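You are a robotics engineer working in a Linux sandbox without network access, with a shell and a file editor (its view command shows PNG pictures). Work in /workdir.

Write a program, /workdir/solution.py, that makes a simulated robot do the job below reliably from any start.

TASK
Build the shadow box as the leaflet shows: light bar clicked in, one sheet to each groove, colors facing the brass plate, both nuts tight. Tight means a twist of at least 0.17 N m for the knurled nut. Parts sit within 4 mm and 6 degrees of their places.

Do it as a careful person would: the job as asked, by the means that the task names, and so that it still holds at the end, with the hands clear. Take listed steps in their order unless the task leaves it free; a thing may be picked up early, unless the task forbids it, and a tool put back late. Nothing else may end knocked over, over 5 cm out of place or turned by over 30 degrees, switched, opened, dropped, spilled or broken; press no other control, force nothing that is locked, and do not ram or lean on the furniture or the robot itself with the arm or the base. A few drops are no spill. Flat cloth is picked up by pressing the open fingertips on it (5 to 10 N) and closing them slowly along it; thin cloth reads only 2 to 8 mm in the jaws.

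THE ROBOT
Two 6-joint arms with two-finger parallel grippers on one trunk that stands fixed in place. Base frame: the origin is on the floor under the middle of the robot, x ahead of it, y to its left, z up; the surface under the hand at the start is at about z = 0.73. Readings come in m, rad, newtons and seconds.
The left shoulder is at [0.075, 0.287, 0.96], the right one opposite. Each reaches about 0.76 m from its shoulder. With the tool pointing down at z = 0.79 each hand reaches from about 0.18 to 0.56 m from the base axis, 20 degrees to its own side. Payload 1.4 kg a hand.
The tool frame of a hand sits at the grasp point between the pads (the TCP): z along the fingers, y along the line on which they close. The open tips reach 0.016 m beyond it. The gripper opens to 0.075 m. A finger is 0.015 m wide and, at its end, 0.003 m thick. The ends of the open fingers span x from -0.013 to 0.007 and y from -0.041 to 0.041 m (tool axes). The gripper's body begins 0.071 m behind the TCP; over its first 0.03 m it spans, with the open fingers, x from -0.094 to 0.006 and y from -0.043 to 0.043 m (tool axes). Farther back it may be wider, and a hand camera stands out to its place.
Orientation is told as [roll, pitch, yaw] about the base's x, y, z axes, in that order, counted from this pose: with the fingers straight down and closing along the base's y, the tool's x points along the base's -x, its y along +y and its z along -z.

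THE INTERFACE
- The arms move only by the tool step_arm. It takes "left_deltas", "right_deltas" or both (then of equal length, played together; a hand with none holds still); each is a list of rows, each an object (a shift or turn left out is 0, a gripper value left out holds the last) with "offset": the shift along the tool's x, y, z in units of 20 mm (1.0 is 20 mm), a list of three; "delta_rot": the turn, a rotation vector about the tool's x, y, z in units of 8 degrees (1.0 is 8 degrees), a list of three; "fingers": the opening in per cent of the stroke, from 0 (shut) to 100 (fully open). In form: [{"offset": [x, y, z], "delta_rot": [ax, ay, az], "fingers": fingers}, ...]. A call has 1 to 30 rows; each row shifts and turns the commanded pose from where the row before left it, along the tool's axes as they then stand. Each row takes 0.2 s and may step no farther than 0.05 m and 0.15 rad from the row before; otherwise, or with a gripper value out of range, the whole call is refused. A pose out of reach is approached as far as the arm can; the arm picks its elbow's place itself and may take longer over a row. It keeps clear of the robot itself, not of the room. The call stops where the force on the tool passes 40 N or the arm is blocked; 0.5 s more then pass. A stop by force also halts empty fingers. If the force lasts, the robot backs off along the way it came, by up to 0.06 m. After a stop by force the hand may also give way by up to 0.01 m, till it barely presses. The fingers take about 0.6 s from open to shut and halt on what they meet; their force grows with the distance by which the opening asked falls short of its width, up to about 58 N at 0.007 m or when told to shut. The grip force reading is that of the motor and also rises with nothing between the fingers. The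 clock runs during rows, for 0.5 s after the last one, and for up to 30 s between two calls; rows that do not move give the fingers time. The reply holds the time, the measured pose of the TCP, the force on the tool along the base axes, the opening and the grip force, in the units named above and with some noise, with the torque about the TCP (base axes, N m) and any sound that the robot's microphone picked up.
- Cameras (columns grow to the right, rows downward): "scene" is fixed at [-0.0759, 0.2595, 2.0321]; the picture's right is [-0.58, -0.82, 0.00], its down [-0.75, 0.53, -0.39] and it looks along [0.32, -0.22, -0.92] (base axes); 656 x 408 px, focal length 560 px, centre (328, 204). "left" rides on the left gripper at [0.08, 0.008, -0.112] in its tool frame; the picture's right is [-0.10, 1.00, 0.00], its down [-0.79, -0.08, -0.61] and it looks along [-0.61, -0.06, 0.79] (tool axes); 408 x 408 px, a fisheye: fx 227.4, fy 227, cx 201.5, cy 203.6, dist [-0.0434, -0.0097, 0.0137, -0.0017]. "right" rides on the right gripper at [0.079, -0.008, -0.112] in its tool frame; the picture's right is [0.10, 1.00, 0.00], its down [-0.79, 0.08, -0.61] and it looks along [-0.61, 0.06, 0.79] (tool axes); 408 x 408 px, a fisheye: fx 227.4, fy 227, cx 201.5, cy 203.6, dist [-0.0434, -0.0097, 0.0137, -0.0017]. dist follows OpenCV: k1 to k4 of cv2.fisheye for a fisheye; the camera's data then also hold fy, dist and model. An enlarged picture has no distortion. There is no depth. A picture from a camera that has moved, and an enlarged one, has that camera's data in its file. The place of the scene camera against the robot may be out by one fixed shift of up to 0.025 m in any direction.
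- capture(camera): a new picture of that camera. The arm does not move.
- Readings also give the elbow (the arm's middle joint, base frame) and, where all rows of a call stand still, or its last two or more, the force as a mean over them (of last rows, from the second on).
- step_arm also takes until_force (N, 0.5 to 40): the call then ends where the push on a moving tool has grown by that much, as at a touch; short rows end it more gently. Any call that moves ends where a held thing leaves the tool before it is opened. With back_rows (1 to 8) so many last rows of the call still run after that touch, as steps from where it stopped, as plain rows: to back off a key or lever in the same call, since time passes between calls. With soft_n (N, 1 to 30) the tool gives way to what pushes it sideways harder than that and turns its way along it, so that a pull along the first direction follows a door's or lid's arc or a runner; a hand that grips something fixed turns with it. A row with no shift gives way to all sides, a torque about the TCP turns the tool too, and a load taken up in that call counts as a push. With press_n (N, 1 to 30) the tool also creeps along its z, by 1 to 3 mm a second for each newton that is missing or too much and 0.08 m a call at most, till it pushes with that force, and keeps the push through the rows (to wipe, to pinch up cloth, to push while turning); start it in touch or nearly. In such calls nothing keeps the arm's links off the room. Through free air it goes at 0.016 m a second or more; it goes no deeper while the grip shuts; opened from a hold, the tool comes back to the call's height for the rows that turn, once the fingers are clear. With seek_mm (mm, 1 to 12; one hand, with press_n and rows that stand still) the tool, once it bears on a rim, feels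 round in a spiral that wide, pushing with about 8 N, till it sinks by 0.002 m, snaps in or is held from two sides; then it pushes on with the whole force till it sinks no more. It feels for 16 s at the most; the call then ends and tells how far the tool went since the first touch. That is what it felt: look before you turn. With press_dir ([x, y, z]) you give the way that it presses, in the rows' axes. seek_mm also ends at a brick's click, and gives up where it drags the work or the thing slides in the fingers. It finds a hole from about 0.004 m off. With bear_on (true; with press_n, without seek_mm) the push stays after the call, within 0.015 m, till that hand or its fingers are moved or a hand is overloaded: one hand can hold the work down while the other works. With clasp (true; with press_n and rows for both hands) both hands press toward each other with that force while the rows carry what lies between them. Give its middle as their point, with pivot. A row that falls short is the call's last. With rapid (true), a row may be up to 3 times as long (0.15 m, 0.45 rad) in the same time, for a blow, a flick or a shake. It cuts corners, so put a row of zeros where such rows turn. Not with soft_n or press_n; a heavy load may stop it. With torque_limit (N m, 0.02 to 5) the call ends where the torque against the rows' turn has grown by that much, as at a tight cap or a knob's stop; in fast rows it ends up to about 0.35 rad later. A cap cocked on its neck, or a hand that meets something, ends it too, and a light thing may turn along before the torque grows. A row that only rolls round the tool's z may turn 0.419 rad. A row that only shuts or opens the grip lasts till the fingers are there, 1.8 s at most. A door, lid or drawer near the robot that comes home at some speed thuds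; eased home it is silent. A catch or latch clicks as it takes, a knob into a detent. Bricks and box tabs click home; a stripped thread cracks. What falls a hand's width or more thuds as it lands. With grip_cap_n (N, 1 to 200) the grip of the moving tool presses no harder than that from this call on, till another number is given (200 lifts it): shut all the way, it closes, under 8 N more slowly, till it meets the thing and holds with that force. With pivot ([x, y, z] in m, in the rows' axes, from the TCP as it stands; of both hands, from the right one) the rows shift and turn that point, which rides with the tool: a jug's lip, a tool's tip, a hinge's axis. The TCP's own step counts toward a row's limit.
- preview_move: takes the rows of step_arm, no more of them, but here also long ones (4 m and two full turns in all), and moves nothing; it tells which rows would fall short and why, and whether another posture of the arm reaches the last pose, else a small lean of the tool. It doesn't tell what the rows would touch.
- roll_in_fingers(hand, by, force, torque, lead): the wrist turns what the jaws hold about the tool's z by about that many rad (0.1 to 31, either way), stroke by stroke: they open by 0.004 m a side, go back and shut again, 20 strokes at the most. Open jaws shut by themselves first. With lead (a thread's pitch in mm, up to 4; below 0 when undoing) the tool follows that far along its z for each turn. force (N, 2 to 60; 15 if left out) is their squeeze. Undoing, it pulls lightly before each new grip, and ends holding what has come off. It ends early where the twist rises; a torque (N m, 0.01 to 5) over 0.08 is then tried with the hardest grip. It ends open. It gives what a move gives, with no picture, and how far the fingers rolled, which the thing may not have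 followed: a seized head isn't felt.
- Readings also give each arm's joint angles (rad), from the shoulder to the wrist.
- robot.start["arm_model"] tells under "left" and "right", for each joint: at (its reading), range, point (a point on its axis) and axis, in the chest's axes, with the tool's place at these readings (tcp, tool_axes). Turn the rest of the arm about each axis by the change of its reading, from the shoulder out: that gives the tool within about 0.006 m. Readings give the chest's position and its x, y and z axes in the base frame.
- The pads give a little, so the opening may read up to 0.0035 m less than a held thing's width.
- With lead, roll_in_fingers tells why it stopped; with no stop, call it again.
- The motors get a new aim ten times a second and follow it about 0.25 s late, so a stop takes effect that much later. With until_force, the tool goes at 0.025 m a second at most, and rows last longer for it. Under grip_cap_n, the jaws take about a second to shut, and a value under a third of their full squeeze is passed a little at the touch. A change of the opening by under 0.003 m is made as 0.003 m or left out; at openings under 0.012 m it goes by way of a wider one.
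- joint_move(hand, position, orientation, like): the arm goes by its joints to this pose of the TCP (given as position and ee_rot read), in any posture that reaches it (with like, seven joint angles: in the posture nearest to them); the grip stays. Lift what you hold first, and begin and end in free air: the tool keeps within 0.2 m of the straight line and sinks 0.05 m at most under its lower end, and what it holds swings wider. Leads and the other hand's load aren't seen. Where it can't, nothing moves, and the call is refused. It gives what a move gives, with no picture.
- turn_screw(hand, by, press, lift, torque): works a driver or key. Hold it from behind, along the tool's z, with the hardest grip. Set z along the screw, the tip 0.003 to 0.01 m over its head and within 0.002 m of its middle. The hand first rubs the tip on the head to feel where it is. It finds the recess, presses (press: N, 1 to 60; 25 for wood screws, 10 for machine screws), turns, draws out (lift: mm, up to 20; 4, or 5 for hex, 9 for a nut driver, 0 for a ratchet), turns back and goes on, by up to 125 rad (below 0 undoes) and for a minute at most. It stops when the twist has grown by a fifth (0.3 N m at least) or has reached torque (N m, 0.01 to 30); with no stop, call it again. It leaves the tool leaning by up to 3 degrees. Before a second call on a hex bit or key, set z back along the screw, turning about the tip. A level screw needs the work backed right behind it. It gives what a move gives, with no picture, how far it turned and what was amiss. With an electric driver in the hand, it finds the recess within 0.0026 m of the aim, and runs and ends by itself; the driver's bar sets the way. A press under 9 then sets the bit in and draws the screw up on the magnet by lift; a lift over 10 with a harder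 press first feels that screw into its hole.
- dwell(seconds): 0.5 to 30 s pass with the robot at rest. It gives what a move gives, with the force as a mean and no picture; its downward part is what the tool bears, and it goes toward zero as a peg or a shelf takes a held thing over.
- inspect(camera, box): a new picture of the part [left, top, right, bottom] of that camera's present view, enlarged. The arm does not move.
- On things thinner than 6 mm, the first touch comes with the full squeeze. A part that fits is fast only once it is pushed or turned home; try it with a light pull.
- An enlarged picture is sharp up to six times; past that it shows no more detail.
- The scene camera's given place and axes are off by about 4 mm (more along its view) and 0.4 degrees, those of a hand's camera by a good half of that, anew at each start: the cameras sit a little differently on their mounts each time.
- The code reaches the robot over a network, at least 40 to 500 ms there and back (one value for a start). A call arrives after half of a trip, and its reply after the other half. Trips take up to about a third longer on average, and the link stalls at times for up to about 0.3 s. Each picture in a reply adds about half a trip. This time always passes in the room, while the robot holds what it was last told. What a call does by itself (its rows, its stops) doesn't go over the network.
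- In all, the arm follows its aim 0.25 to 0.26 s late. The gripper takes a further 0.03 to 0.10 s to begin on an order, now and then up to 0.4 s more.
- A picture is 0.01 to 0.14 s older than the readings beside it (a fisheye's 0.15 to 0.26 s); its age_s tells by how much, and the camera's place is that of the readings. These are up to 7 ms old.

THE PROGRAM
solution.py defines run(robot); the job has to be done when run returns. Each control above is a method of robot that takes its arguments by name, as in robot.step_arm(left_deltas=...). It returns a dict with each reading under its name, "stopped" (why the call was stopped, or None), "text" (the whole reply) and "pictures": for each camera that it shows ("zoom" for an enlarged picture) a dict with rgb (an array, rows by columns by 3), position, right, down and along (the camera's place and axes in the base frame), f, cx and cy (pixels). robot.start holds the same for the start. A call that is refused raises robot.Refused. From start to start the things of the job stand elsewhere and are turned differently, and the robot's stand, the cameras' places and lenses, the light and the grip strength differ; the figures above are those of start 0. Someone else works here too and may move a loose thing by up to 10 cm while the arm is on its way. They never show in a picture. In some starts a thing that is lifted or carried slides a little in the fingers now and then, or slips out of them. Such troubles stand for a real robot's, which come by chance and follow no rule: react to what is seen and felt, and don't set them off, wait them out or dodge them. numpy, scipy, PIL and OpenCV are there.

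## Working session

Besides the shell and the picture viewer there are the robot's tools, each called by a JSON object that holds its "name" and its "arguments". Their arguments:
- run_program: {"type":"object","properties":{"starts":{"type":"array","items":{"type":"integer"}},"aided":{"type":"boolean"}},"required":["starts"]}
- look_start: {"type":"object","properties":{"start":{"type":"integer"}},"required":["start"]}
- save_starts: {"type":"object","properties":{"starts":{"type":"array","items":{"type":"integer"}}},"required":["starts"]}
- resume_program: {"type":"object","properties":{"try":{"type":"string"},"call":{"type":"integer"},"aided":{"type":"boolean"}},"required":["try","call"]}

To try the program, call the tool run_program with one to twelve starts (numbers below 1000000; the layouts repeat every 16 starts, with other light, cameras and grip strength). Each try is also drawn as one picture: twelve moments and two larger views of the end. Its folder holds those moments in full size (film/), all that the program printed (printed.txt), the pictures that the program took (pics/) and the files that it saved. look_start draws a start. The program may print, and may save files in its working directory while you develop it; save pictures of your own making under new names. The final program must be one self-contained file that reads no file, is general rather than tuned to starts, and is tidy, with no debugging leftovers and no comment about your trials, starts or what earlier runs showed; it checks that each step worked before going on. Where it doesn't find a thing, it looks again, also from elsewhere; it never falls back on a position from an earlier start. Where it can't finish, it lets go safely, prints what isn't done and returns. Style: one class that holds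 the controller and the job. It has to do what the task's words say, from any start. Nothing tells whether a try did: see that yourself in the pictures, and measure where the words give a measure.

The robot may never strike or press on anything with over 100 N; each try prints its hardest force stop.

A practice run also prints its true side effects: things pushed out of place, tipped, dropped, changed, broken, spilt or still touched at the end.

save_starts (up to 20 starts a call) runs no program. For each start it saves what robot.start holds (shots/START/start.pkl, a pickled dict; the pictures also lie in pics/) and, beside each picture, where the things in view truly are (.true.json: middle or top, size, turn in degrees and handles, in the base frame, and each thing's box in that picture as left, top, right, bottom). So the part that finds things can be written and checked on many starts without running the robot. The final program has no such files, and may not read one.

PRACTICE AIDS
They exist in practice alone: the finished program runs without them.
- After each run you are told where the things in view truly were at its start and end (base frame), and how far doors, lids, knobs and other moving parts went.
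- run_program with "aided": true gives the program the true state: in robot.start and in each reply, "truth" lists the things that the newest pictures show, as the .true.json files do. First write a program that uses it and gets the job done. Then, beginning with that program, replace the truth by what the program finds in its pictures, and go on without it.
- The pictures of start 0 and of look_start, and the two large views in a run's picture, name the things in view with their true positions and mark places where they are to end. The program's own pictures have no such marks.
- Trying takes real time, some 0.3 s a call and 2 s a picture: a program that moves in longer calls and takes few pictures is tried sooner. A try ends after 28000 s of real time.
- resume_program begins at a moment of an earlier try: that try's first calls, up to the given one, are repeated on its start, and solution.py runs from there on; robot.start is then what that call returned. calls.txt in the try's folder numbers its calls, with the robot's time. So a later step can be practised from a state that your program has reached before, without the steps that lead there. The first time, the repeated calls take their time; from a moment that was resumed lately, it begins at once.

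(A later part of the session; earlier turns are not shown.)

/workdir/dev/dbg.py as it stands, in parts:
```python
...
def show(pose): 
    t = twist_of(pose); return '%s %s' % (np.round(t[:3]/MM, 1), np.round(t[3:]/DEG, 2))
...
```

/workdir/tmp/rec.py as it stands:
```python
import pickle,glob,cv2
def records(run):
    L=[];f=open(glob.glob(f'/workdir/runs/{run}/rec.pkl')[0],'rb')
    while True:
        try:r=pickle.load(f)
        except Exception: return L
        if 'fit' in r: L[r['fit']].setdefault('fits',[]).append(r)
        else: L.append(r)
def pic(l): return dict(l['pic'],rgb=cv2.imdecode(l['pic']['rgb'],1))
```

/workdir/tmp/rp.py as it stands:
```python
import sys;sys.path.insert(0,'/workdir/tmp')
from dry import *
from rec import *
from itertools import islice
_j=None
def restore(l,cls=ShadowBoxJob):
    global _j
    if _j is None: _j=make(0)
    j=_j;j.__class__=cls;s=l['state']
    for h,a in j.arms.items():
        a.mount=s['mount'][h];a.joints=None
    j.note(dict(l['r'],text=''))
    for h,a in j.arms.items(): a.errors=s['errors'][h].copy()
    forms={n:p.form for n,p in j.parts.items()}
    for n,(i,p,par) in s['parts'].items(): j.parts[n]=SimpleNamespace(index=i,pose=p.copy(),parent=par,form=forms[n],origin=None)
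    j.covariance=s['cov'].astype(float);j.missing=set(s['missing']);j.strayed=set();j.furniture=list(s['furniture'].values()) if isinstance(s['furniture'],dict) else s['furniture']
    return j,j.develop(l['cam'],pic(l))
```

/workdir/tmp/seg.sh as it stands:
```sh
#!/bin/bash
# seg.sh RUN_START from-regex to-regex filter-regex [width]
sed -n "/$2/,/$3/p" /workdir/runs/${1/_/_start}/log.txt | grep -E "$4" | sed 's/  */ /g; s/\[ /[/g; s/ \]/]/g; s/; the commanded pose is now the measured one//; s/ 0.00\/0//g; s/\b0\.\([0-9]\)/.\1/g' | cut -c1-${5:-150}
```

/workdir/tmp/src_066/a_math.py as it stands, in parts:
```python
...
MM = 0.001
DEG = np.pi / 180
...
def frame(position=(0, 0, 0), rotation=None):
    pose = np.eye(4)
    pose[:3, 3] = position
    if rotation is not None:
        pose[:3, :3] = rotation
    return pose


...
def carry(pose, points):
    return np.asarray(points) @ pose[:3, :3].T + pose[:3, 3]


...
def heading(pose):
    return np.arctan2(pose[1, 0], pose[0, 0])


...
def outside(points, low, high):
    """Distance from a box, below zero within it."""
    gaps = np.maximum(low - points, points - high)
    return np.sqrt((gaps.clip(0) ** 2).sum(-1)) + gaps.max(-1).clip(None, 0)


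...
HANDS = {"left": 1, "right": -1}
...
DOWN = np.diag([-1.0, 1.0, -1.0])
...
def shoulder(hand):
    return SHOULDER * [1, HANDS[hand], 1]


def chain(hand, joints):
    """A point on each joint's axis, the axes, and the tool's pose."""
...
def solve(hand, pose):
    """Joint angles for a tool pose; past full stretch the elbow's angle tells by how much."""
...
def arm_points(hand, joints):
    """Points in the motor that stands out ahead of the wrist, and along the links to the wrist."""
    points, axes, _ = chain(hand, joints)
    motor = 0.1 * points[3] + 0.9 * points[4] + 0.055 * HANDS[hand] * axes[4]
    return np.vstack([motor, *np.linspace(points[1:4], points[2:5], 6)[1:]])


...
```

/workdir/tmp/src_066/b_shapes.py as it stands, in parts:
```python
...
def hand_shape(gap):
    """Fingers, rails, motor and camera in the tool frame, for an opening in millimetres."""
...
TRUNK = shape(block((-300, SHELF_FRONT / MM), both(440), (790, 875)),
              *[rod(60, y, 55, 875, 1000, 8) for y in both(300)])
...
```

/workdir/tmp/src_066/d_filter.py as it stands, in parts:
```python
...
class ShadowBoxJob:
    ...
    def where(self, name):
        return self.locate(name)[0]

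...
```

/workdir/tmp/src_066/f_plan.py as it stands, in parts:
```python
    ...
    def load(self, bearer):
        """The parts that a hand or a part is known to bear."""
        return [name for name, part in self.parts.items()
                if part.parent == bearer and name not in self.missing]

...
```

View /workdir/runs/067_start98/film.png

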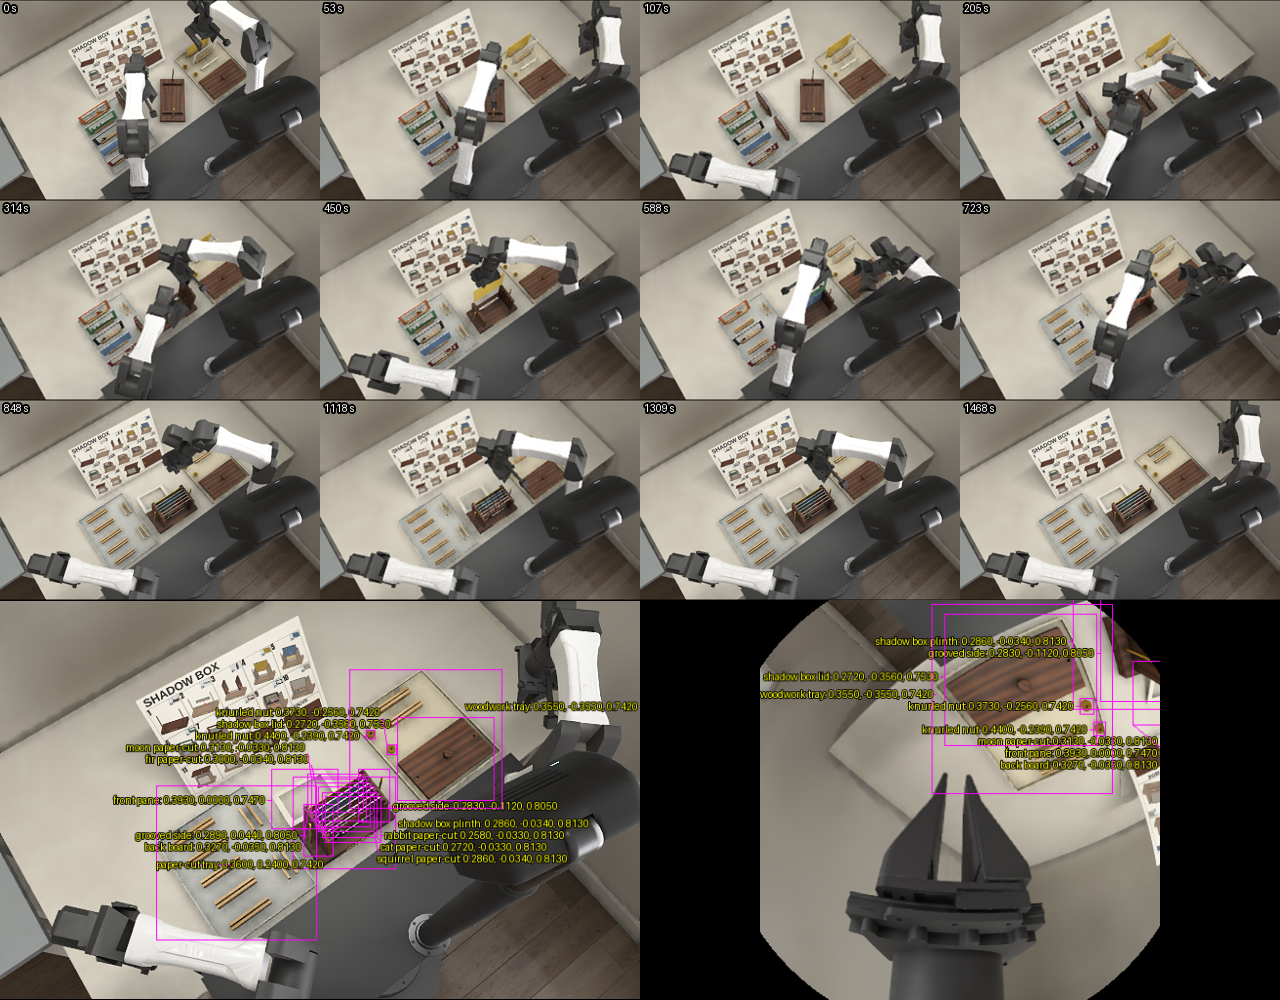

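```bash
cd /workdir; tmp/seg.sh 067_79 'slide in the moon' 'slide in the fir' 'truth|!!|move|off|rel|see|grip' 150 | head -80
```

```text
 grip left 20.0 -> 19.8 (0 N)
 move#316 left rows 17 at [427 341 884] lag [-.6 .1 -1.5 .1 .1 -0.] F [-.2 -.4 .2] Tz .01 gap 19.8
 see[120] left q0.67/.68 n172 s0.5 fir [-.4 -1.6 -.4] [-.52 .02 -.39] 
 move#318 left rows 7 at [427 341 871] lag [-.4 -.6 -.8 0. .1 -.1] F [-1.4 -.2 .7] Tz .05 gap 19.8
 see[121] left q0.62/.61 n171 s0.9 fir [-.2 .9 .2] [.03 -.02 -.04] 
 move#320 left rows 8 at [427 342 850] lag [-.1 .3 -.4 -0. 0. 0.] F [.2 -.7 1.] Tz .01 gap 19.8
 grip left .0 -> 1.4 (56 N)
 move#322 left rows 1 at [427 341 850] lag [-.2 -.7 .1 -0. .1 -0.] F [-1.1 -.2 -.3] Tz .03 gap 1.4
 truth#323 fir paper-cut [422 328 825 -90 0]
 move#323 left rows 8 at [422 341 885] lag [.4 .1 -.5 0. 0. -.2] F [-.4 -.5 -1.] Tz -.02 gap 1.4
 truth#324 fir paper-cut [421 328 913 -90 0]
 move#324 left rows 12 at [422 340 972] lag [-.1 -.4 .2 0. -.1 -.1] F [-.7 .6 -1.1] Tz -.03 gap 1.4
 truth#325 fir paper-cut [285 -6 966 -93 1]
 move#325 left rows 17 at [292 2 1025] lag [.1 -1.2 4.9 -.4 -.6 -.2] F [-.5 2.4 -1.8] Tz -.05 gap 1.4
 grip right 75.0 -> 75.0 (0 N)
 move#327 right rows 23 at [180 -164 1000] lag [0. 0. 0. 0. 0. 0.] F [.5 0. 1.] Tz .04 gap 75.0
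 move#328 right rows 13 at [180 -164 999] lag [0. 0. 0. 0. 0. 0.] F [.9 .5 1.3] Tz .02 gap 75.0
 see[122] left q0.73/.74/.74/.74 n591 s0.8 fir [-.2 .5 -.2] [.13 .21 .08]; plinth [.7 -.4 .1] [.06 -.13 .21] .78/142 .89/105 .78/124 .62/220
 rel [2.1 1.8 154.1] [.63 -.17 -.35]
 truth#330 fir paper-cut [283 -4 930 -93 1]
 move#330 left rows 7 at [292 5 989] lag [.2 1. -4.2 .8 .4 -0.] F [2. -3.1 .9] Tz -.04 gap 1.4
 see[123] left q0.72/.73/.73/.72 n665 s0.9 fir [0. .1 0.] [.01 .06 .07]; plinth [-.1 1. .3] [0. -.09 .28] .76/142 .92/102 .73/170 .63/251
 rel [-2. -1.6 117.5] [-.4 .94 -.23]
 move#332 left rows 4 at [293 5 987] lag [.3 .7 -1.2 .1 .1 0.] F [1.1 -2.2 0.] Tz .04 gap 1.4
 off fir [-.9 0. -1.2] [-.12 .07 .02]
 truth#333 fir paper-cut [284 -5 920 -92 0]
 move#333 left rows 8 at [292 5 978] lag [-0. .3 -.2 -0. 0. .1] F [1.4 -1.1 .1] Tz .01 gap 1.4
 off fir [-.2 -0. 106.8] [-.01 -.05 .06]
 truth#334 fir paper-cut [284 -4 909 -92 0]
 move#334 left rows 2 at [292 5 968] lag [-.2 .8 -1.5 .1 .1 .1] F [1. -.3 -.2] Tz .00 gap 1.4
 off fir [-.8 -.5 96.5] [-.11 .05 .14]
 truth#335 fir paper-cut [284 -5 888 -92 1]
 move#335 left rows 4 at [292 4 946] lag [-.3 .1 -0. -.2 .1 .2] F [-.4 .2 .3] Tz -.01 gap 1.4
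 off fir [.3 -.5 75.] [-.1 -.2 .2]
 truth#336 fir paper-cut [284 -6 814 -92 1]
 move#336 left rows 13 at [291 3 872] lag [-1.4 -.8 -.4 .2 .5 .1] F [0. .2 1.] Tz -.06 gap 1.4
 off fir [.4 -2.3 .6] [-.45 .2 .15]
 see[124] left q0.69/.69/.29/.68/.76 n670 s1.9 fir [9.5 -2.1 2.9] [-1.08 -5.56 .18]; plinth [-.1 -1.9 -.3] [.04 -.04 -.12] .83/69 .77/160 .80/260 .67/
 rel [10.1 -2.3 3.7] [-1.56 -5.32 .47]
 off fir [10.1 -2.3 3.7] [-1.56 -5.32 .47]
!! fir: the fir is not in its place @fit_sheet>confirm
 ?? model off: right nut [-15. -5. 0.]
 move#339 left rows 1 at [292 3 872] lag [-.1 -.2 .2 0. 0. -.1] F [-.5 .2 .1] Tz -.09 gap 1.4
 truth#340 fir paper-cut [284 -5 932 -92 1]
 move#340 left rows 14 at [293 4 990] lag [1.3 .8 -1.7 .2 0. -.1] F [-1.7 2.2 -1.5] Tz .01 gap 1.4
 move#341 right rows 1 at [180 -164 998] lag [.1 .1 -0. -0. -0. -0.] F [0. -.6 .8] Tz .04 gap 75.0
 move#342 right rows 21 at [209 -440 1018] lag [-1.2 -.2 -1.8 .2 -.1 -.6] F [-.6 1.2 -.4] Tz -.04 gap 75.0
 truth#343 fir paper-cut [284 -5 942 -92 1]
 move#343 left rows 5 at [293 4 1000] lag [-.4 -0. -.3 0. .1 -0.] F [-1.7 2.2 -1.8] Tz .03 gap 1.4
 truth#344 fir paper-cut [283 -1 959 -92 5]
 move#344 left rows 5 at [290 2 1018] lag [-1.3 -1.2 -.2 -0. .2 .3] F [-2.5 2.1 -1.8] Tz .01 gap 1.4
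 grip right 75.0 -> 75.0 (0 N)
 move#346 right rows 19 at [203 -175 996] lag [1.1 -.5 -.3 -.1 .1 .4] F [1.2 -.7 1.1] Tz -.04 gap 75.0
 see[125] right q0.64/.79 n728 s2.3 fir [-9.5 -1.6 -2.2] [.56 5.11 .2]; plinth [.4 -3.8 -.6] [-.24 -.04 .4] .79/228 .79/33 .83/431 .65/36
 rel [-7.9 -.4 147.3] [.63 5.13 .08]
 see[126] left q0.71/.72 n594 s2.0 fir [-0. .9 -.2] [.42 .13 -.03]; plinth [.3 1.7 -0.] [.36 .06 -.15] .77/146 .91/98 .76/139 .58/211
 rel [-8.5 -.1 147.1] [.69 5.2 .17]
 truth#349 fir paper-cut [283 -5 934 -92 1]
 move#349 left rows 7 at [291 4 993] lag [.1 .5 -.3 .6 -.2 .1] F [2. -2.4 .8] Tz .04 gap 1.4
 see[127] right q0.78 n941 s1.6 fir [.3 -.3 -.9] [-0. -.04 -.13]; plinth [-.1 .3 -.2] [.01 -.01 -.1] .78/219 .69/75 .85/489 .69/158
 rel [-1.2 -.3 120.8] [.2 .56 .01]
 see[128] left q0.72/.73 n658 s1.1 fir [-.2 .1 0.] [.04 .09 .13]; plinth [-.4 .1 -0.] [-.03 .02 .13] .76/142 .90/102 .76/166 .62/248
 rel [-1.1 -.3 120.9] [.27 .63 .01]
 move#352 left rows 4 at [292 3 988] lag [.1 -.3 .1 -.1 -.1 .2] F [1.3 -1.1 1.] Tz .00 gap 1.4
 off fir [.4 .4 .1] [.11 -.06 .25]
 truth#353 fir paper-cut [283 -5 920 -92 0]
 move#353 left rows 8 at [292 4 979] lag [-.1 .5 .4 -.2 .2 -0.] F [.3 -.2 .2] Tz .01 gap 1.4
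 off fir [-.1 -.4 107.5] [-.17 -.17 -0.]
 truth#354 fir paper-cut [284 -5 911 -92 0]
 move#354 left rows 2 at [292 4 970] lag [.1 .3 .6 -.2 .2 -0.] F [1.2 -.7 1.4] Tz .02 gap 1.4
 off fir [.1 -.3 98.7] [-.17 -.17 0.]
 truth#355 fir paper-cut [284 -6 890 -92 0]
 move#355 left rows 4 at [292 3 948] lag [.1 -.4 2. -.3 .1 -0.] F [1.1 -.8 1.6] Tz .04 gap 1.4
 off fir [1.2 -.1 77.1] [-.05 -.34 -.02]
 truth#356 fir paper-cut [284 -6 815 -92 0]
 move#356 left rows 13 at [290 3 873] lag [-1.3 -1. 1.1 -.3 .1 -.1] F [.3 -.5 .6] Tz -.01 gap 1.4
 off fir [1.5 -1.6 2.1] [-.13 -.26 -.1]
 see[129] right q0.47/.47/.60/.68 n1064 s0.9 fir [.2 2. .8] [.1 -.02 -.13]; plinth [.1 -.2 .6] [.08 .04 -.03] .93/39 .60/360 .81/397 .55/268
 rel [1.6 .6 2.4] [-.11 -.32 -.2]
 see[130] left q0.72/.72 n672 s1.1 fir [-.4 -0. .2] [-.03 .15 -.02]; plinth [-.2 .8 -.4] [.07 -.03 -.21] .73/75 .72/151 .80/263 .66/183
```

```bash
cd /workdir; cat tmp/w.py | head -30; python3 tmp/w.py 3 1 067_98=166,207,217,273,394,420
```

```text
import sys,cv2,numpy as np;sys.path.insert(0,'/workdir/tmp')
from rec import *
# w.py ncols scale run:sel,sel ... [raw] : pictures with the best fit's marks
n=int(sys.argv[1]);S=int(408*float(sys.argv[2]));ims=[]
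for a in sys.argv[3:]:
  if a=='raw': continue
  run,ws=a.split('=');L=records(run.replace('_','_start'));sel=[]
  for w in ws.split(','):
    if w[0].isdigit() or w[0]=='-':
        a=w.split(':');sel+=[i%len(L) for i in range(int(a[0]),int(a[-1])+1)]
    else: sel+=[i for i,l in enumerate(L) if l['tag']==w]
  for i in sel:
    im=pic(L[i])['rgb'][...,::-1];k=S/max(im.shape[:2])
    im=cv2.resize((255*(im/255.)**.8).astype(np.uint8),None,fx=k,fy=k,interpolation=cv2.INTER_CUBIC)
    for f in sorted(L[i].get('fits',[]),key=lambda f:f['q'])[-1:] if 'raw' not in sys.argv else []:
        if f['px'] is not None:
            for p,h in zip(f['px'],f['hits']): cv2.circle(im,(int(p[0]*k*16-8),int(p[1]*k*16-8)),12,(0,255,0) if h>.4 else (0,0,255),-1,cv2.LINE_AA,4)
    im=np.pad(im,((0,S-im.shape[0]),(0,S-im.shape[1]),(0,0)));cv2.putText(im,f"{run[4:]}:{i} {L[i]['cam'][0]} {L[i]['tag']}",(4,16),0,.5,(255,0,255),1);ims.append(im)
ims+=[ims[0]*0]*(-len(ims)%n)
cv2.imwrite('/workdir/tmp/m.png',np.vstack([np.hstack(ims[i:i+n]) for i in range(0,len(ims),n)]))
```

View /workdir/tmp/m.png

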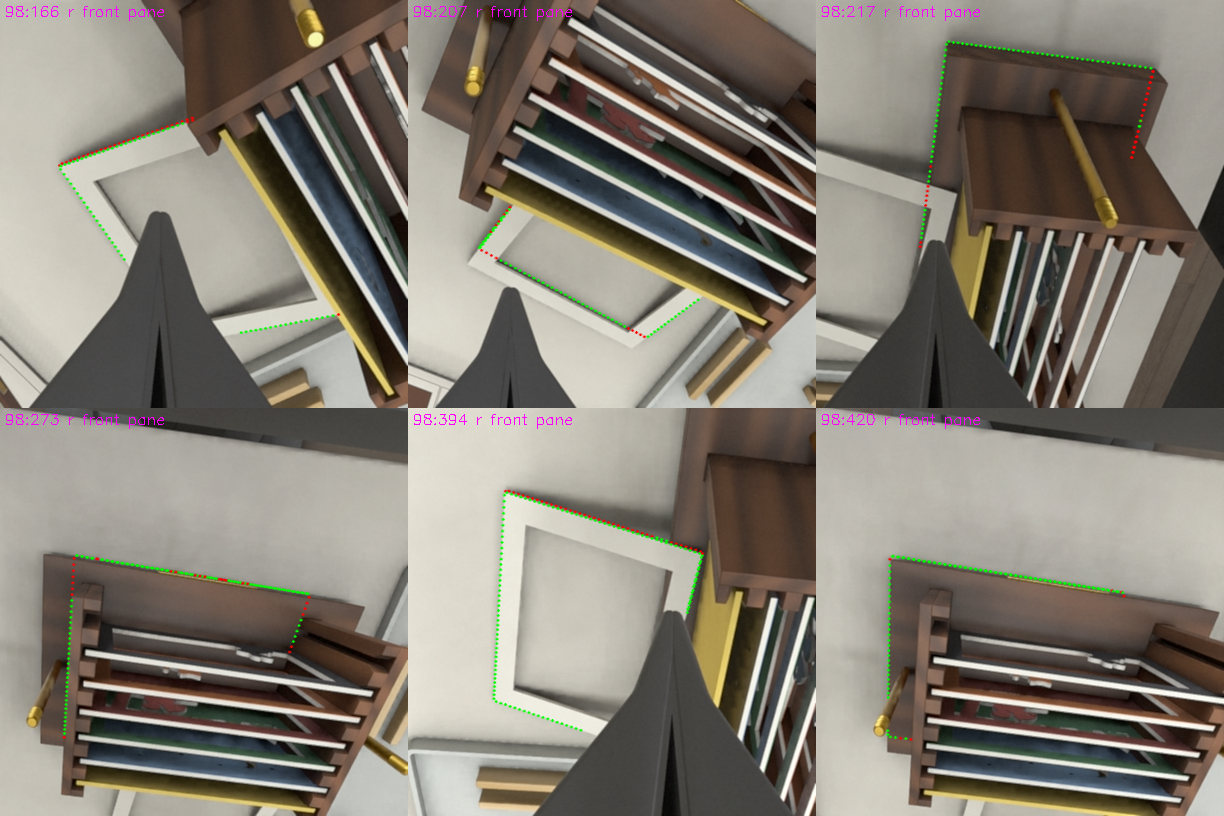

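```bash
cd /workdir; grep -n -E '#32[78]|watch' runs/067_start79/log.txt | sed -n 1,14p | cut -c1-260; grep -h 'step_arm:' runs/06[67]_start*/log.txt | sed 's/#[0-9]* //; s/[0-9.]\+/N/g' | sort | uniq -c | sort -rn | cut -c1-220
```

```text
48: watch right True 10
99: watch left True -45
168: watch left True -75
237: watch right True 75
275: watch left True 0
285: watch right True 0
306: watch left True -50
362: watch right True 65
415:   #327 step_arm: right hand out of reach, approached as far as the arm can: row 21 (row 21: the arm would meet the robot's body; short by 0.012 m and 0.07 rad)
416: move#327 right rows 23 at [ 180 -164 1000] lag [0. 0. 0. 0. 0. 0.] F [0.5 0.  1. ] Tz 0.04 gap 75.0
417:   #328 step_arm: right hand out of reach, approached as far as the arm can: row 11 (row 11: the arm would meet the robot's body; short by 0.003 m and 0.035 rad)
418: move#328 right rows 13 at [ 180 -164  999] lag [0. 0. 0. 0. 0. 0.] F [0.9 0.5 1.3] Tz 0.02 gap 75.0
419: watch right False 43
457: watch right True 65
     42    step_arm: stopped in row N (left hand): the torque grew by the amount asked; the commanded pose is now the measured one
     23    step_arm: heard: snap
     22    step_arm: stopped in row N (right hand): the torque grew by the amount asked; the commanded pose is now the measured one
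      9    step_arm: right hand out of reach, approached as far as the arm can: row N (row N: the arm would meet the robot's body; short by N m and N rad)
      5    step_arm: left hand out of reach, approached as far as the arm can: row N (row N: the arm would meet the robot's body; short by N m and N rad)
      2    step_arm: stopped in row N (right hand): the held thing left the tool; the commanded pose is now the measured one
      2    step_arm: heard: thud | stopped in row N (right hand): the held thing left the tool; the commanded pose is now the measured one
      1    step_arm: the left forearm leant on something, up to N N
      1    step_arm: stopped in row N (right hand): the arm was blocked; the commanded pose is now the measured one
      1    step_arm: stopped in row N (left hand): the held thing left the tool; the commanded pose is now the measured one
      1    step_arm: heard: thud
```

```bash
cd /workdir; grep -A1 -E 'leant|blocked|robot.s body' runs/06[67]_start*/log.txt | grep -v '^--' | sed 's/runs\///; s/\/log.txt//; s/out of reach, approached as far as the arm can: row [0-9]* //; s/the arm would meet the robot.s //; s/  */ /g' | cut -c1-130; sed -n 140,216p src/a_math.py
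```

```text
066_start85: #287 step_arm: right hand (row 21: body; short by 0.004 m and 0.017 rad)
066_start85- move#287 right rows 21 at [ 169 -232 1000] lag [0. 0. 0. 0. 0. 0.] F [ 0.5 -1.4 2. ] Tz -0.02 gap 74.5
066_start88: #339 step_arm: right hand (row 21: body; short by 0.004 m and 0.017 rad)
066_start88- move#339 right rows 22 at [ 173 -173 998] lag [0. 0. 0. 0. 0. 0.] F [ 1.1 -1. 1.4] Tz -0.04 gap 75.0
066_start89: #391 step_arm: right hand (row 21: body; short by 0.005 m and 0.035 rad)
066_start89- move#391 right rows 22 at [ 176 -155 998] lag [0. 0. 0. 0. 0. 0.] F [ 1.5 -0.5 0.4] Tz 0.06 gap 74.5
066_start90: #327 step_arm: the left forearm leant on something, up to 4 N
066_start90- truth#327 rabbit paper-cut [434 274 791 -91 2]
067_start79: #327 step_arm: right hand (row 21: body; short by 0.012 m and 0.07 rad)
067_start79- move#327 right rows 23 at [ 180 -164 1000] lag [0. 0. 0. 0. 0. 0.] F [0.5 0. 1. ] Tz 0.04 gap 75.0
067_start79: #328 step_arm: right hand (row 11: body; short by 0.003 m and 0.035 rad)
067_start79- move#328 right rows 13 at [ 180 -164 999] lag [0. 0. 0. 0. 0. 0.] F [0.9 0.5 1.3] Tz 0.02 gap 75.0
067_start79: #450 step_arm: right hand (row 20: body; short by 0.005 m and 0.035 rad)
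067_start79- move#450 right rows 20 at [ 163 -177 996] lag [0. 0. 0. 0. 0. 0.] F [ 1.2 -0.2 1.3] Tz 0.03 gap 74.5
067_start79: #479 step_arm: left hand (row 19: body; short by 0.007 m and 0.052 rad)
067_start79- move#479 left rows 21 at [162 188 999] lag [0. 0. 0. 0. 0. 0.] F [ 0.2 -0.4 0.9] Tz 0.01 gap 74.9
067_start84: #425 step_arm: right hand (row 22: body; short by 0.006 m and 0.035 rad)
067_start84- move#425 right rows 22 at [ 196 -150 997] lag [0. 0. 0. 0. 0. 0.] F [1.3 0.3 1.2] Tz 0.05 gap 74.9
067_start84: #458 step_arm: left hand (row 21: body; short by 0.007 m and 0.035 rad)
067_start84- move#458 left rows 22 at [187 153 999] lag [0. 0. 0. 0. 0. 0.] F [1.1 1.4 0.3] Tz -0.05 gap 74.9
067_start89: #339 step_arm: right hand (row 22: body; short by 0.004 m and 0.035 rad)
067_start89- move#339 right rows 23 at [ 175 -152 997] lag [0. 0. 0. 0. 0. 0.] F [ 0.3 0.2 -1.4] Tz 0.00 gap 74.7
067_start95: #413 step_arm: right hand (row 20: body; short by 0.005 m and 0.035 rad)
067_start95- move#413 right rows 20 at [ 163 -175 997] lag [0. 0. 0. 0. 0. 0.] F [ 1.1 -0.5 0.5] Tz 0.05 gap 75.0
067_start95: #442 step_arm: left hand (row 19: body; short by 0.009 m and 0.07 rad)
067_start95- move#442 left rows 21 at [165 191 999] lag [0. 0. 0. 0. 0. 0.] F [-1.2 -1.2 0.8] Tz 0.06 gap 74.8
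067_start96: #327 step_arm: stopped in row 23 (right hand): the arm was blocked; the commanded pose is now the measured one
067_start96- move#327 right rows 22 at [ 169 -172 1004] lag [0. 0. 0. 0. 0. 0.] F [-0.6 0.7 2.4] Tz 0.04 gap 75.0
067_start96: #454 step_arm: left hand (row 21: body; short by 0.004 m and 0.017 rad)
067_start96- move#454 left rows 21 at [158 149 997] lag [0. 0. 0. 0. 0. 0.] F [1.9 0.8 1.5] Tz -0.03 gap 74.7
067_start97: #135 step_arm: left hand (row 21: body; short by 0.004 m and 0.017 rad)
067_start97- move#135 left rows 27 at [188 147 943] lag [0. 0. 0. 0. 0. 0.] F [ 1.9 -0.7 0.2] Tz -0.05 gap 74.7


def chain(hand, joints):
    """A point on each joint's axis, the axes, and the tool's pose."""
    side = HANDS[hand]
    base = turn(-Z * side * joints[0])
    out, across = base[:, 0], base[:, 1]
    fore = joints[1] + joints[2] - ELBOW_BEND
    wrist = base @ turn(Y * (joints[1:4].sum() - np.pi))
    tool = wrist @ turn(X * side * (joints[4] - np.pi / 2)) @ turn(Z * side * joints[5]) @ DOWN
    links = [shoulder(hand), SHOULDER_OUT * out,
             UPPER_ARM * (np.sin(joints[1]) * out + np.cos(joints[1]) * Z),
             FOREARM * (np.sin(fore) * out + np.cos(fore) * Z), -WRIST * wrist[:, 2], np.zeros(3)]
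    points = np.cumsum(links, axis=0)
    axes = np.array([-side * Z, across, across, across, side * wrist[:, 0], -side * tool[:, 2]])
    return points, axes, frame(points[5] + tool @ TCP_FROM_WRIST, tool)


def solve(hand, pose):
    """Joint angles for a tool pose; past full stretch the elbow's angle tells by how much."""
    side = HANDS[hand]
    centre = carry(pose, -TCP_FROM_WRIST) - shoulder(hand)
    azimuth = np.arctan2(centre[1], centre[0])
    m = turn(-Z * azimuth) @ pose[:3, :3] @ DOWN
    pitch, swing = np.arctan2(m[0, 2], m[2, 2]), -np.arcsin(np.clip(m[1, 2], -1, 1))
    out = np.hypot(centre[0], centre[1]) - SHOULDER_OUT + WRIST * np.sin(pitch)
    up = centre[2] + WRIST * np.cos(pitch)
    cosine = (out ** 2 + up ** 2 - UPPER_ARM ** 2 - FOREARM ** 2) / (2 * UPPER_ARM * FOREARM)
    elbow = np.arccos(max(cosine, -1)) if cosine <= 1 else 1 - cosine
    lift = np.arctan2(out, up) - np.arctan2(FOREARM * np.sin(elbow),
                                            UPPER_ARM + FOREARM * np.cos(elbow))
    elbow += ELBOW_BEND
    return np.array([-side * azimuth, lift, elbow, pitch + np.pi - lift - elbow,
                     side * swing + np.pi / 2, side * np.arctan2(m[1, 0], m[1, 1])])


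def arm_points(hand, joints):
    """Points in the motor that stands out ahead of the wrist, and along the links to the wrist."""
    points, axes, _ = chain(hand, joints)
    motor = 0.1 * points[3] + 0.9 * points[4] + 0.055 * HANDS[hand] * axes[4]
    return np.vstack([motor, *np.linspace(points[1:4], points[2:5], 6)[1:]])


def joint_room(joints):
    """Angle left to the nearest joint limit; below zero the posture is out of reach."""
    room = np.minimum(joints - JOINT_LOW, JOINT_HIGH - joints)
    room[2] /= 2
    return room.min()


def strain(postures):
    """What it costs to take these postures: about one at a joint's limit, soon less within it."""
    return np.exp(-min(map(joint_room, postures)) / (4 * DEG))


def gravity_torques(points, axes, tool):
    centres = np.array([(points[1] + points[2]) / 2, (points[2] + points[3]) / 2, points[4],
                        points[4], carry(tool, [-0.04, 0, -0.1])])
    masses = 9.8 * LINK_MASS * (np.arange(1, 6) >= np.arange(6)[:, None])
    moments = masses @ centres - masses.sum(1)[:, None] * points
    return axes[:, 1] * moments[:, 0] - axes[:, 0] * moments[:, 1]


def screws(hand, joints):
    """How each joint shifts and turns the tool."""
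    points, axes, tool = chain(hand, joints)
    return np.c_[np.cross(axes, tool[:3, 3] - points), axes].T


def lag_terms(hand, joints, way, anchor):
    """How far joints lag their aim: by friction, the aim's offset, own weight and the load."""
    points, axes, tool = chain(hand, joints)
    torques, motions = gravity_torques(points, axes, tool), screws(hand, joints)
    friction = np.diag(way * (FRICTION + FRICTION_PER_TORQUE * abs(torques)))
    offset = np.linalg.solve(motions.T @ motions + 1e-4 * np.eye(6), motions.T)
    return np.c_[friction, offset @ adjoint(frame(anchor - tool[:3, 3])),
                 np.diag(torques / STIFFNESS)[:, 1:3], motions[2] / STIFFNESS]
```

```bash
cd /workdir; ls runs/067_start96 | grep -v ck_ ; sed -n 325,330p runs/067_start96/calls.txt | cut -c1-400; grep -n -B8 -A8 '#327 step_arm' runs/067_start96/log.txt | sed 's/  */ /g' | cut -c1-170;  grep -n -B10 -A8 '#327 step_arm' runs/066_start90/log.txt | sed 's/  */ /g' | cut -c1-170; sed -n 100,132p src/a_math.py
```

```text
calls.txt
film
film.png
log.txt
pics
printed.txt
rec.pkl
solution.py
325 577.6 s step_arm
326 578.5 s step_arm
327 585.5 s step_arm
328 590.5 s step_arm
329 590.7 s inspect
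330 591.1 s inspect
429- move#322 left rows 1 at [407 277 849] lag [ 0.1 0.4 0.1 -0.1 -0. 0.1] F [-1.5 -0.9 0.3] Tz -0.05 gap 1.5
430- truth#323 fir paper-cut [394 277 825 -88 0]
431- move#323 left rows 9 at [399 277 883] lag [-1. 0.6 -1.2 -0.1 0.2 0.3] F [-1.4 -0.2 -1.5] Tz 0.03 gap 1.5
432- truth#324 fir paper-cut [395 277 913 -88 0]
433- move#324 left rows 12 at [400 278 971] lag [ 0.6 0.6 0.8 0. -0.2 -0.1] F [ 0.2 -1.2 -0.9] Tz 0.01 gap 1.5
434- truth#325 fir paper-cut [306 -23 958 -88 0]
435- move#325 left rows 16 at [ 302 -22 1016] lag [ 0.3 -0.7 -3. 0.1 0. 0.3] F [-1.5 2.1 -1.4] Tz -0.02 gap 1.5
436- grip right 75.0 -> 75.0 (0 N)
437: #327 step_arm: stopped in row 23 (right hand): the arm was blocked; the commanded pose is now the measured one
438- move#327 right rows 22 at [ 169 -172 1004] lag [0. 0. 0. 0. 0. 0.] F [-0.6 0.7 2.4] Tz 0.04 gap 75.0
439- move#328 right rows 16 at [ 211 -201 997] lag [ 0.3 0.2 0.7 -0.2 -0.5 0.3] F [-0.5 1.4 -1.2] Tz -0.03 gap 75.0
440- watch right True 66
441- see[112] right q0.83 n761 s2.0 fir [ 2.2 2.5 -1.2] [-0.07 0.08 0.12]; plinth [ 1. 1.4 -0.6] [-0.08 -0.02 -0.13] 0.83/234 0.79/34 0.86/441 0.78/52
442- rel [ 1.7 1.3 145.8] [0.05 0.24 0.47]
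443- see[113] left q0.77 n612 s1.3 fir [ 0.8 0.1 -0.5] [-0.02 -0.12 -0.13]; plinth [ 1.3 -0.2 -0.4] [-0.05 -0.12 -0.14] 0.80/153 0.89/107 0.77/133 0.70/219
444- rel [ 1.5 1.4 145.7] [0.08 0.24 0.48]
445- truth#331 fir paper-cut [301 -19 935 -89 0]
342- see[125] left q0.72/0.77 n440 s1.4 paper tray [ 1.5 -0.2 -0.4] [ 0.12 -0.04 0.09] 
343- move#324 left rows 8 at [288 179 752] lag [ 0.1 -1. 0.5 -0.1 -0.2 0.2] F [0.1 0.4 3.2] Tz -0.01 gap 9.2
344- grip left 0.0 -> 3.7 (50 N)
345- truth#326 rabbit paper-cut [453 276 791 -91 2]
346- truth#326 cat paper-cut [577 274 791 -91 3]
347- truth#326 squirrel paper-cut [329 278 791 -91 3]
348- truth#326 fir paper-cut [510 275 791 -91 2]
349- truth#326 moon paper-cut [387 277 791 -91 2]
350- truth#326 paper-cut tray [450 238 742 -91 0]
351- move#326 left rows 3 at [277 179 753] lag [ 6.4 -1.4 -0. -0.3 -0.9 -0.6] F [ 3.3 -0.7 -0.4] Tz -0.06 gap 3.7
352: #327 step_arm: the left forearm leant on something, up to 4 N
353- truth#327 rabbit paper-cut [434 274 791 -91 2]
354- truth#327 cat paper-cut [558 272 791 -91 3]
355- truth#327 squirrel paper-cut [311 277 791 -91 3]
356- truth#327 fir paper-cut [492 273 791 -91 2]
357- truth#327 moon paper-cut [368 276 791 -91 2]
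358- truth#327 paper-cut tray [431 237 742 -91 0]
359- move#327 left rows 3 at [257 179 753] lag [11. -3.6 1.1 -0.7 -2. -1.2] F [ 2.8 -0.3 0.4] Tz -0.18 gap 3.7
360- move#328 left rows 3 at [255 179 752] lag [12.4 -4.1 0.8 -0.9 -2.4 -1.7] F [ 2.7 1.1 -0.2] Tz -0.17 gap 3.7
    gaps = np.maximum(low - points, points - high)
    return np.sqrt((gaps.clip(0) ** 2).sum(-1)) + gaps.max(-1).clip(None, 0)


# ---------------------------------------------------------------- the arms

HANDS = {"left": 1, "right": -1}
OTHER = {"left": "right", "right": "left"}
TIP = np.array([0.0, 0.0, 0.016])
DOWN = np.diag([-1.0, 1.0, -1.0])
SHOULDER = np.array([0.06, 0.3, 0.96])
SHOULDER_OUT, UPPER_ARM, WRIST = 0.02, 0.264, 0.074
FOREARM, ELBOW_BEND = np.hypot(0.245, 0.06), np.arctan2(0.06, 0.245)
TCP_FROM_WRIST = np.array([0.044, 0.0, 0.1663])
JOINT_LOW = np.array([-2.583, -1.536, ELBOW_BEND + 0.15, -1.536, 0.035, -2.059])
JOINT_HIGH = np.array([3.019, 2.059, 3.054, 1.536, 3.107, 2.059])
# How far the arm reaches out round each of arm_points.
GIRTH = np.r_[0.035, np.full(15, 0.047)]
LINK_MASS = np.array([1.2, 1.0, 0.4, 0.4, 0.7])
STIFFNESS = np.array([80, 80, 80, 10, 10, 10])
FRICTION = np.array([0.004, 0.0005, 0.002, 0.0065, 0.007, 0.006])
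FRICTION_PER_TORQUE = np.array([0, 0.0017, 0.0017, 0, 0, 0])


def pointing(yaw=0.0, tilt=0.0, lean=0.0):
    """Tool axes: fingers down, tilted away from the camera's side, leant, then turned."""
    return turn(Z * yaw) @ turn(X * lean) @ turn(-Y * tilt) @ DOWN


def pinch(point, *angles):
    """The tool's pose with its fingertips at a point (millimetres)."""
    return frame(np.array(point) * MM, pointing(*angles)) @ frame(-TIP)
```

```bash
cd /workdir; grep '^==' runs/066_start90/log.txt | sed -n 4,7p; cat > tmp/t15.py <<'E'
import sys;sys.path.insert(0,'/workdir/tmp')
from rp import *
L=records('066_start90')
for n in (125,126):
    j,p=restore(L[n]);h='left';t=j.where(h);print(n,L[n]['call'],np.round(t[:3,3]/MM),round(heading(t@frame(rotation=DOWN))/DEG),np.round(j.arms[h].joints,2))
    print('plinth',show(j.where('plinth')),'tray',show(j.where('paper tray')))
    print(np.round(chain(h,j.arms[h].joints)[0]/MM),np.round(arm_points(h,j.arms[h].joints)[0]/MM),'cam',np.round(carry(t,(.104,0,-.12))/MM))
E
python3 tmp/t15.py; sed -n 360,372p runs/066_start90/log.txt | sed 's/  */ /g' | cut -c1-150; python3 tmp/w.py 2 1.3 066_90=125,126 raw
```

```text
== set in the right side: checkpoint 284 t=453 cpu=48
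== set in the left side: checkpoint 317 t=521 cpu=54
== tell the sheets apart: checkpoint 345 t=572 cpu=61
== slide in the back board: checkpoint 375 t=632 cpu=66
125 323 [289. 181. 775.] -90 [ 0.6   0.37  2.3   0.43  1.55 -0.95]
plinth [317.5 -36.  730. ] [ -0.01  -0.01 -90.66] tray [447.1 237.4 730.4] [  0.01  -0.   -90.18]
[[  60.  300.  960.]
 [  77.  289.  960.]
 [ 155.  236. 1206.]
 [ 291.  143. 1016.]
 [ 294.  141.  942.]
 [ 294.  141.  942.]] [339. 110. 952.] cam [289. 285. 895.]
126 332 [256. 182. 786.] -91 [ 0.68  0.24  2.42  0.43  1.55 -0.88]
plinth [317.4 -35.9 730. ] [ -0.01  -0.01 -90.66] tray [414.6 233.2 730. ] [ -0.    -0.   -91.09]
[[  60.  300.  960.]
 [  76.  287.  960.]
 [ 124.  248. 1217.]
 [ 255.  144. 1028.]
 [ 258.  141.  954.]
 [ 258.  141.  954.]] [301. 107. 965.] cam [256. 286. 907.]
 move#328 left rows 3 at [255 179 752] lag [12.4 -4.1 0.8 -0.9 -2.4 -1.7] F [ 2.7 1.1 -0.2] Tz -0.17 gap 3.7
 move#329 left rows 1 at [258 180 753] lag [ 2.4 0. 0.4 -0. -0.4 -0. ] F [ 0.8 -0.4 1.6] Tz -0.06 gap 3.7
 grip left 9.3 -> 9.6 (0 N)
 move#331 left rows 7 at [256 182 786] lag [-1. 2. -1.2 0.3 0.3 -0. ] F [-1. -0.3 -1.8] Tz 0.00 gap 9.6
 see[126] left q0.74/0.70 n454 s1.5 paper tray [-0.1 3.1 -0.1] [ 0.18 -0.2 -0.16] 
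 grip left 75.0 -> 75.0 (0 N)
 move#334 left rows 26 at [384 265 928] lag [-0.5 0.6 -0.9 0.3 -0. -0.3] F [-2. -0.2 -0.3] Tz -0.03 gap 75.0
 watch left True 0
 see[127] left q0.91 n171 s1.3 moon [ 0.4 0.4 -0.5] [-2.91 -0.01 0.05] 
 see[128] left q0.93 n177 s0.7 fir [ 0.1 0.3 -0.4] [-0.15 0.03 0.02] 
 see[129] left q0.89 n200 s1.2 squirrel [ 0.2 0.1 -0.4] [-2.51 0.01 0.08] 
 see[130] left q0.78 n148 s0.4 cat [ 0.2 0.1 -0.1] [-0.06 -0.01 -0.01] 
 see[131] left q0.91 n151 s0.3 rabbit [0. 0.1 0.1] [0.17 0. 0. ] 
```

```bash
cd /workdir; grep -E 'leant|blocked' runs/0[3-6]*_start*/log.txt | sed 's/runs\///; s/\/log.txt//; s/; the commanded.*//; s/  */ /g' | cut -c1-130 | head -30; cat > tmp/t16.py <<'E'
import sys,re,glob;sys.path.insert(0,'/workdir/tmp')
from rp import *
good=[];bad=[]
for d in sorted(glob.glob('runs/06[567]_start*')):
    L=records(d[5:]);log=open(d+'/log.txt').read()
    fails=[(int(m[1]),m[2]) for m in re.finditer(r'#(\d+) step_arm: (\w+) hand out of reach[^\n]*body',log)]
    seen=set()
    for l in L:
        for h in HANDS:
            r=l['r'];pose=frame(r[h+'_position'],Rotation.from_euler('xyz',r[h+'_ee_rot']).as_matrix()@DOWN);q=solve(h,pose);key=(h,*np.round(q,2))
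            if key in seen: continue
            seen.add(key);good.append((d[5:],l['call'],h,q,any(h==hh and 0<l['call']-c<4 for c,hh in fails)))
pickle.dump(good,open('tmp/post.pkl','wb'));print(len(good),sum(g[4] for g in good))
E
python3 tmp/t16.py
```

```text
046_start25: #140 step_arm: the left forearm leant on something, up to 9 N
053_start58: #330 step_arm: the left forearm leant on something, up to 5 N
059_start66: #481 step_arm: the left forearm leant on something, up to 18 N
059_start66: #482 step_arm: the left forearm leant on something, up to 6 N
059_start66: #483 step_arm: the left forearm leant on something, up to 4 N
066_start90: #327 step_arm: the left forearm leant on something, up to 4 N
067_start96: #327 step_arm: stopped in row 23 (right hand): the arm was blocked
5912 20
```

```bash
cd /workdir; cat > tmp/t17.py <<'E'
import sys;sys.path.insert(0,'/workdir/tmp')
from dry import *
G=pickle.load(open('tmp/post.pkl','rb'))
body=hand_shape(75).skin
def feats(h,q):
    P,A,T=chain(h,q);s=HANDS[h];B=carry(T,body);ap=arm_points(h,q)
    ua=np.linspace(shoulder(h)-.04*Z,P[2],6)
    chest=np.array([(-0.3,-0.12,0),(0.07,0.12,2)]);back=np.array([(-0.3,-0.2,0),(0.02,0.2,2)])
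    return dict(ua=cdist(B,ua).min(),mot_ua=cdist(ap[:1],ua).min(),wr_ua=cdist(P[4:5],ua).min(),chest_b=outside(B,*chest).min(),chest_m=outside(ap[:1],*chest).min(),chest_l=outside(ap[1:],*chest).min(),back_b=outside(B,*back).min(),back_l=outside(ap[1:],*back).min(),shelf=outside(B,*TRUNK.boxes[0]).min(),sh=cdist(B,[shoulder(h)]).min())
F=[feats(g[2],g[3]) for g in G]
print(*F[0])
for g,f in zip(G,F):
    if g[4]: print(g[0][2:],g[1],g[2][0],np.round(g[3],2),np.round(np.array(list(f.values()))/MM).astype(int),np.round(chain(g[2],g[3])[0][4]/MM))
A=np.array([list(f.values()) for g,f in zip(G,F) if not g[4]])/MM
print(np.percentile(A,[0,.2,1,5],axis=0).round())
Q=np.array([g[3] for g in G if not g[4]]);print(np.percentile(Q,[0,.2,1,99,99.8,100],axis=0).round(2))
E
python3 tmp/t17.py
```

```text
ua mot_ua wr_ua chest_b chest_m chest_l back_b back_l shelf sh
5_start72 477 r [ 0.23 -0.79  2.36  0.98  0.96 -0.78] [113 285 230  90 205 175 113 106 110  92] [ 176. -273. 1145.]
5_start72 676 l [ 0.76 -0.95  2.39  0.93  1.29 -0.15] [ 80 284 230  30 124 129  56 100 115  55] [ 128.  236. 1151.]
5_start72 678 l [ 0.76 -0.95  2.39  0.92  1.29 -0.15] [ 80 284 229  30 124 129  56 100 115  54] [ 128.  236. 1151.]
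5_start73 142 r [ 0.66 -0.41  2.4   0.7   1.33 -0.29] [ 97 289 236  81 183 136 127 105  44  86] [ 214. -180. 1090.]
5_start73 431 r [ 0.35 -0.78  2.38  0.95  1.   -0.55] [ 95 284 229  78 189 166 100 109 105  68] [ 174. -258. 1140.]
6_start85 289 r [ 0.24 -0.51  1.98  1.37  1.16 -0.78] [133 302 247 113 227 174 123 107 149 148] [ 206. -264. 1204.]
6_start88 341 r [ 0.21 -0.77  2.35  0.99  0.95 -0.81] [116 285 230  92 209 175 115 106 110  95] [ 178. -275. 1145.]
6_start89 393 r [ 0.36 -0.76  2.37  0.94  1.   -0.56] [ 96 284 229  80 191 166 103 108 104  71] [ 179. -256. 1139.]
7_start79 329 r [ 0.86 -0.88  2.37  0.99  1.64  0.1 ] [ 75 282 227  45 111 118  68  96  98  54] [ 127. -223. 1148.]
7_start79 451 r [ 0.53 -0.96  2.4   1.09  1.15 -0.42] [ 62 271 215  42 152 151  53 109  98  42] [ 130. -259. 1141.]
7_start79 453 r [ 0.53 -0.96  2.41  1.09  1.15 -0.42] [ 62 271 215  42 152 151  53 109  97  41] [ 129. -259. 1141.]
7_start79 480 l [ 0.64 -1.    2.36  1.08  1.29 -0.26] [ 68 279 223  41 139 145  51 104 113  51] [ 118.  257. 1155.]
7_start84 427 r [ 0.35 -0.71  2.36  0.94  1.07 -0.68] [111 286 231  92 198 168 116 108  95  90] [ 187. -254. 1137.]
7_start84 460 l [ 0.4  -0.75  2.36  0.97  1.07 -0.57] [ 97 284 229  79 186 162 101 108  97  73] [ 178.  250. 1139.]
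7_start89 341 r [ 0.39 -0.78  2.38  0.93  1.02 -0.53] [ 95 285 230  76 185 163 100 109 105  69] [ 175. -253. 1140.]
7_start95 414 r [ 0.57 -0.96  2.4   1.07  1.19 -0.38] [ 63 272 217  42 147 148  54 107  99  42] [ 129. -255. 1142.]
7_start95 443 l [ 0.62 -1.    2.37  1.07  1.28 -0.27] [ 68 279 223  44 141 146  55 105 112  49] [ 120.  257. 1154.]
7_start96 455 l [ 0.79 -0.91  2.41  0.95  1.32 -0.23] [ 73 280 225  30 120 126  56  99 101  47] [ 129.  231. 1144.]
7_start97 136 l [ 0.87 -0.59  2.42  0.85  1.65  0.15] [ 76 279 225  47 124 108  56  98  46  57] [ 162.  179. 1107.]
7_start97 138 l [ 0.87 -0.59  2.43  0.85  1.65  0.14] [ 75 279 225  47 124 108  57  98  46  57] [ 162.  179. 1107.]
[[ 60. 212. 158.  15.  72.  31.  16.  56. -14.  39.]
 [ 67. 239. 186.  21.  81.  66.  30.  64.   4.  42.]
 [ 79. 261. 207.  31.  91.  78.  49.  70.  30.  50.]
 [ 99. 282. 229.  60. 156.  89.  83.  73.  54.  83.]]
[[-0.81 -1.05  0.58 -1.15  0.12 -1.99]
 [-0.78 -1.03  0.71 -0.61  0.36 -1.98]
 [-0.77 -0.96  0.82  0.34  0.8  -1.94]
 [ 1.08  1.    2.52  1.46  1.81  1.81]
 [ 1.19  1.05  2.69  1.5   2.14  1.88]
 [ 1.36  1.25  2.8   1.51  2.84  2.02]]
```

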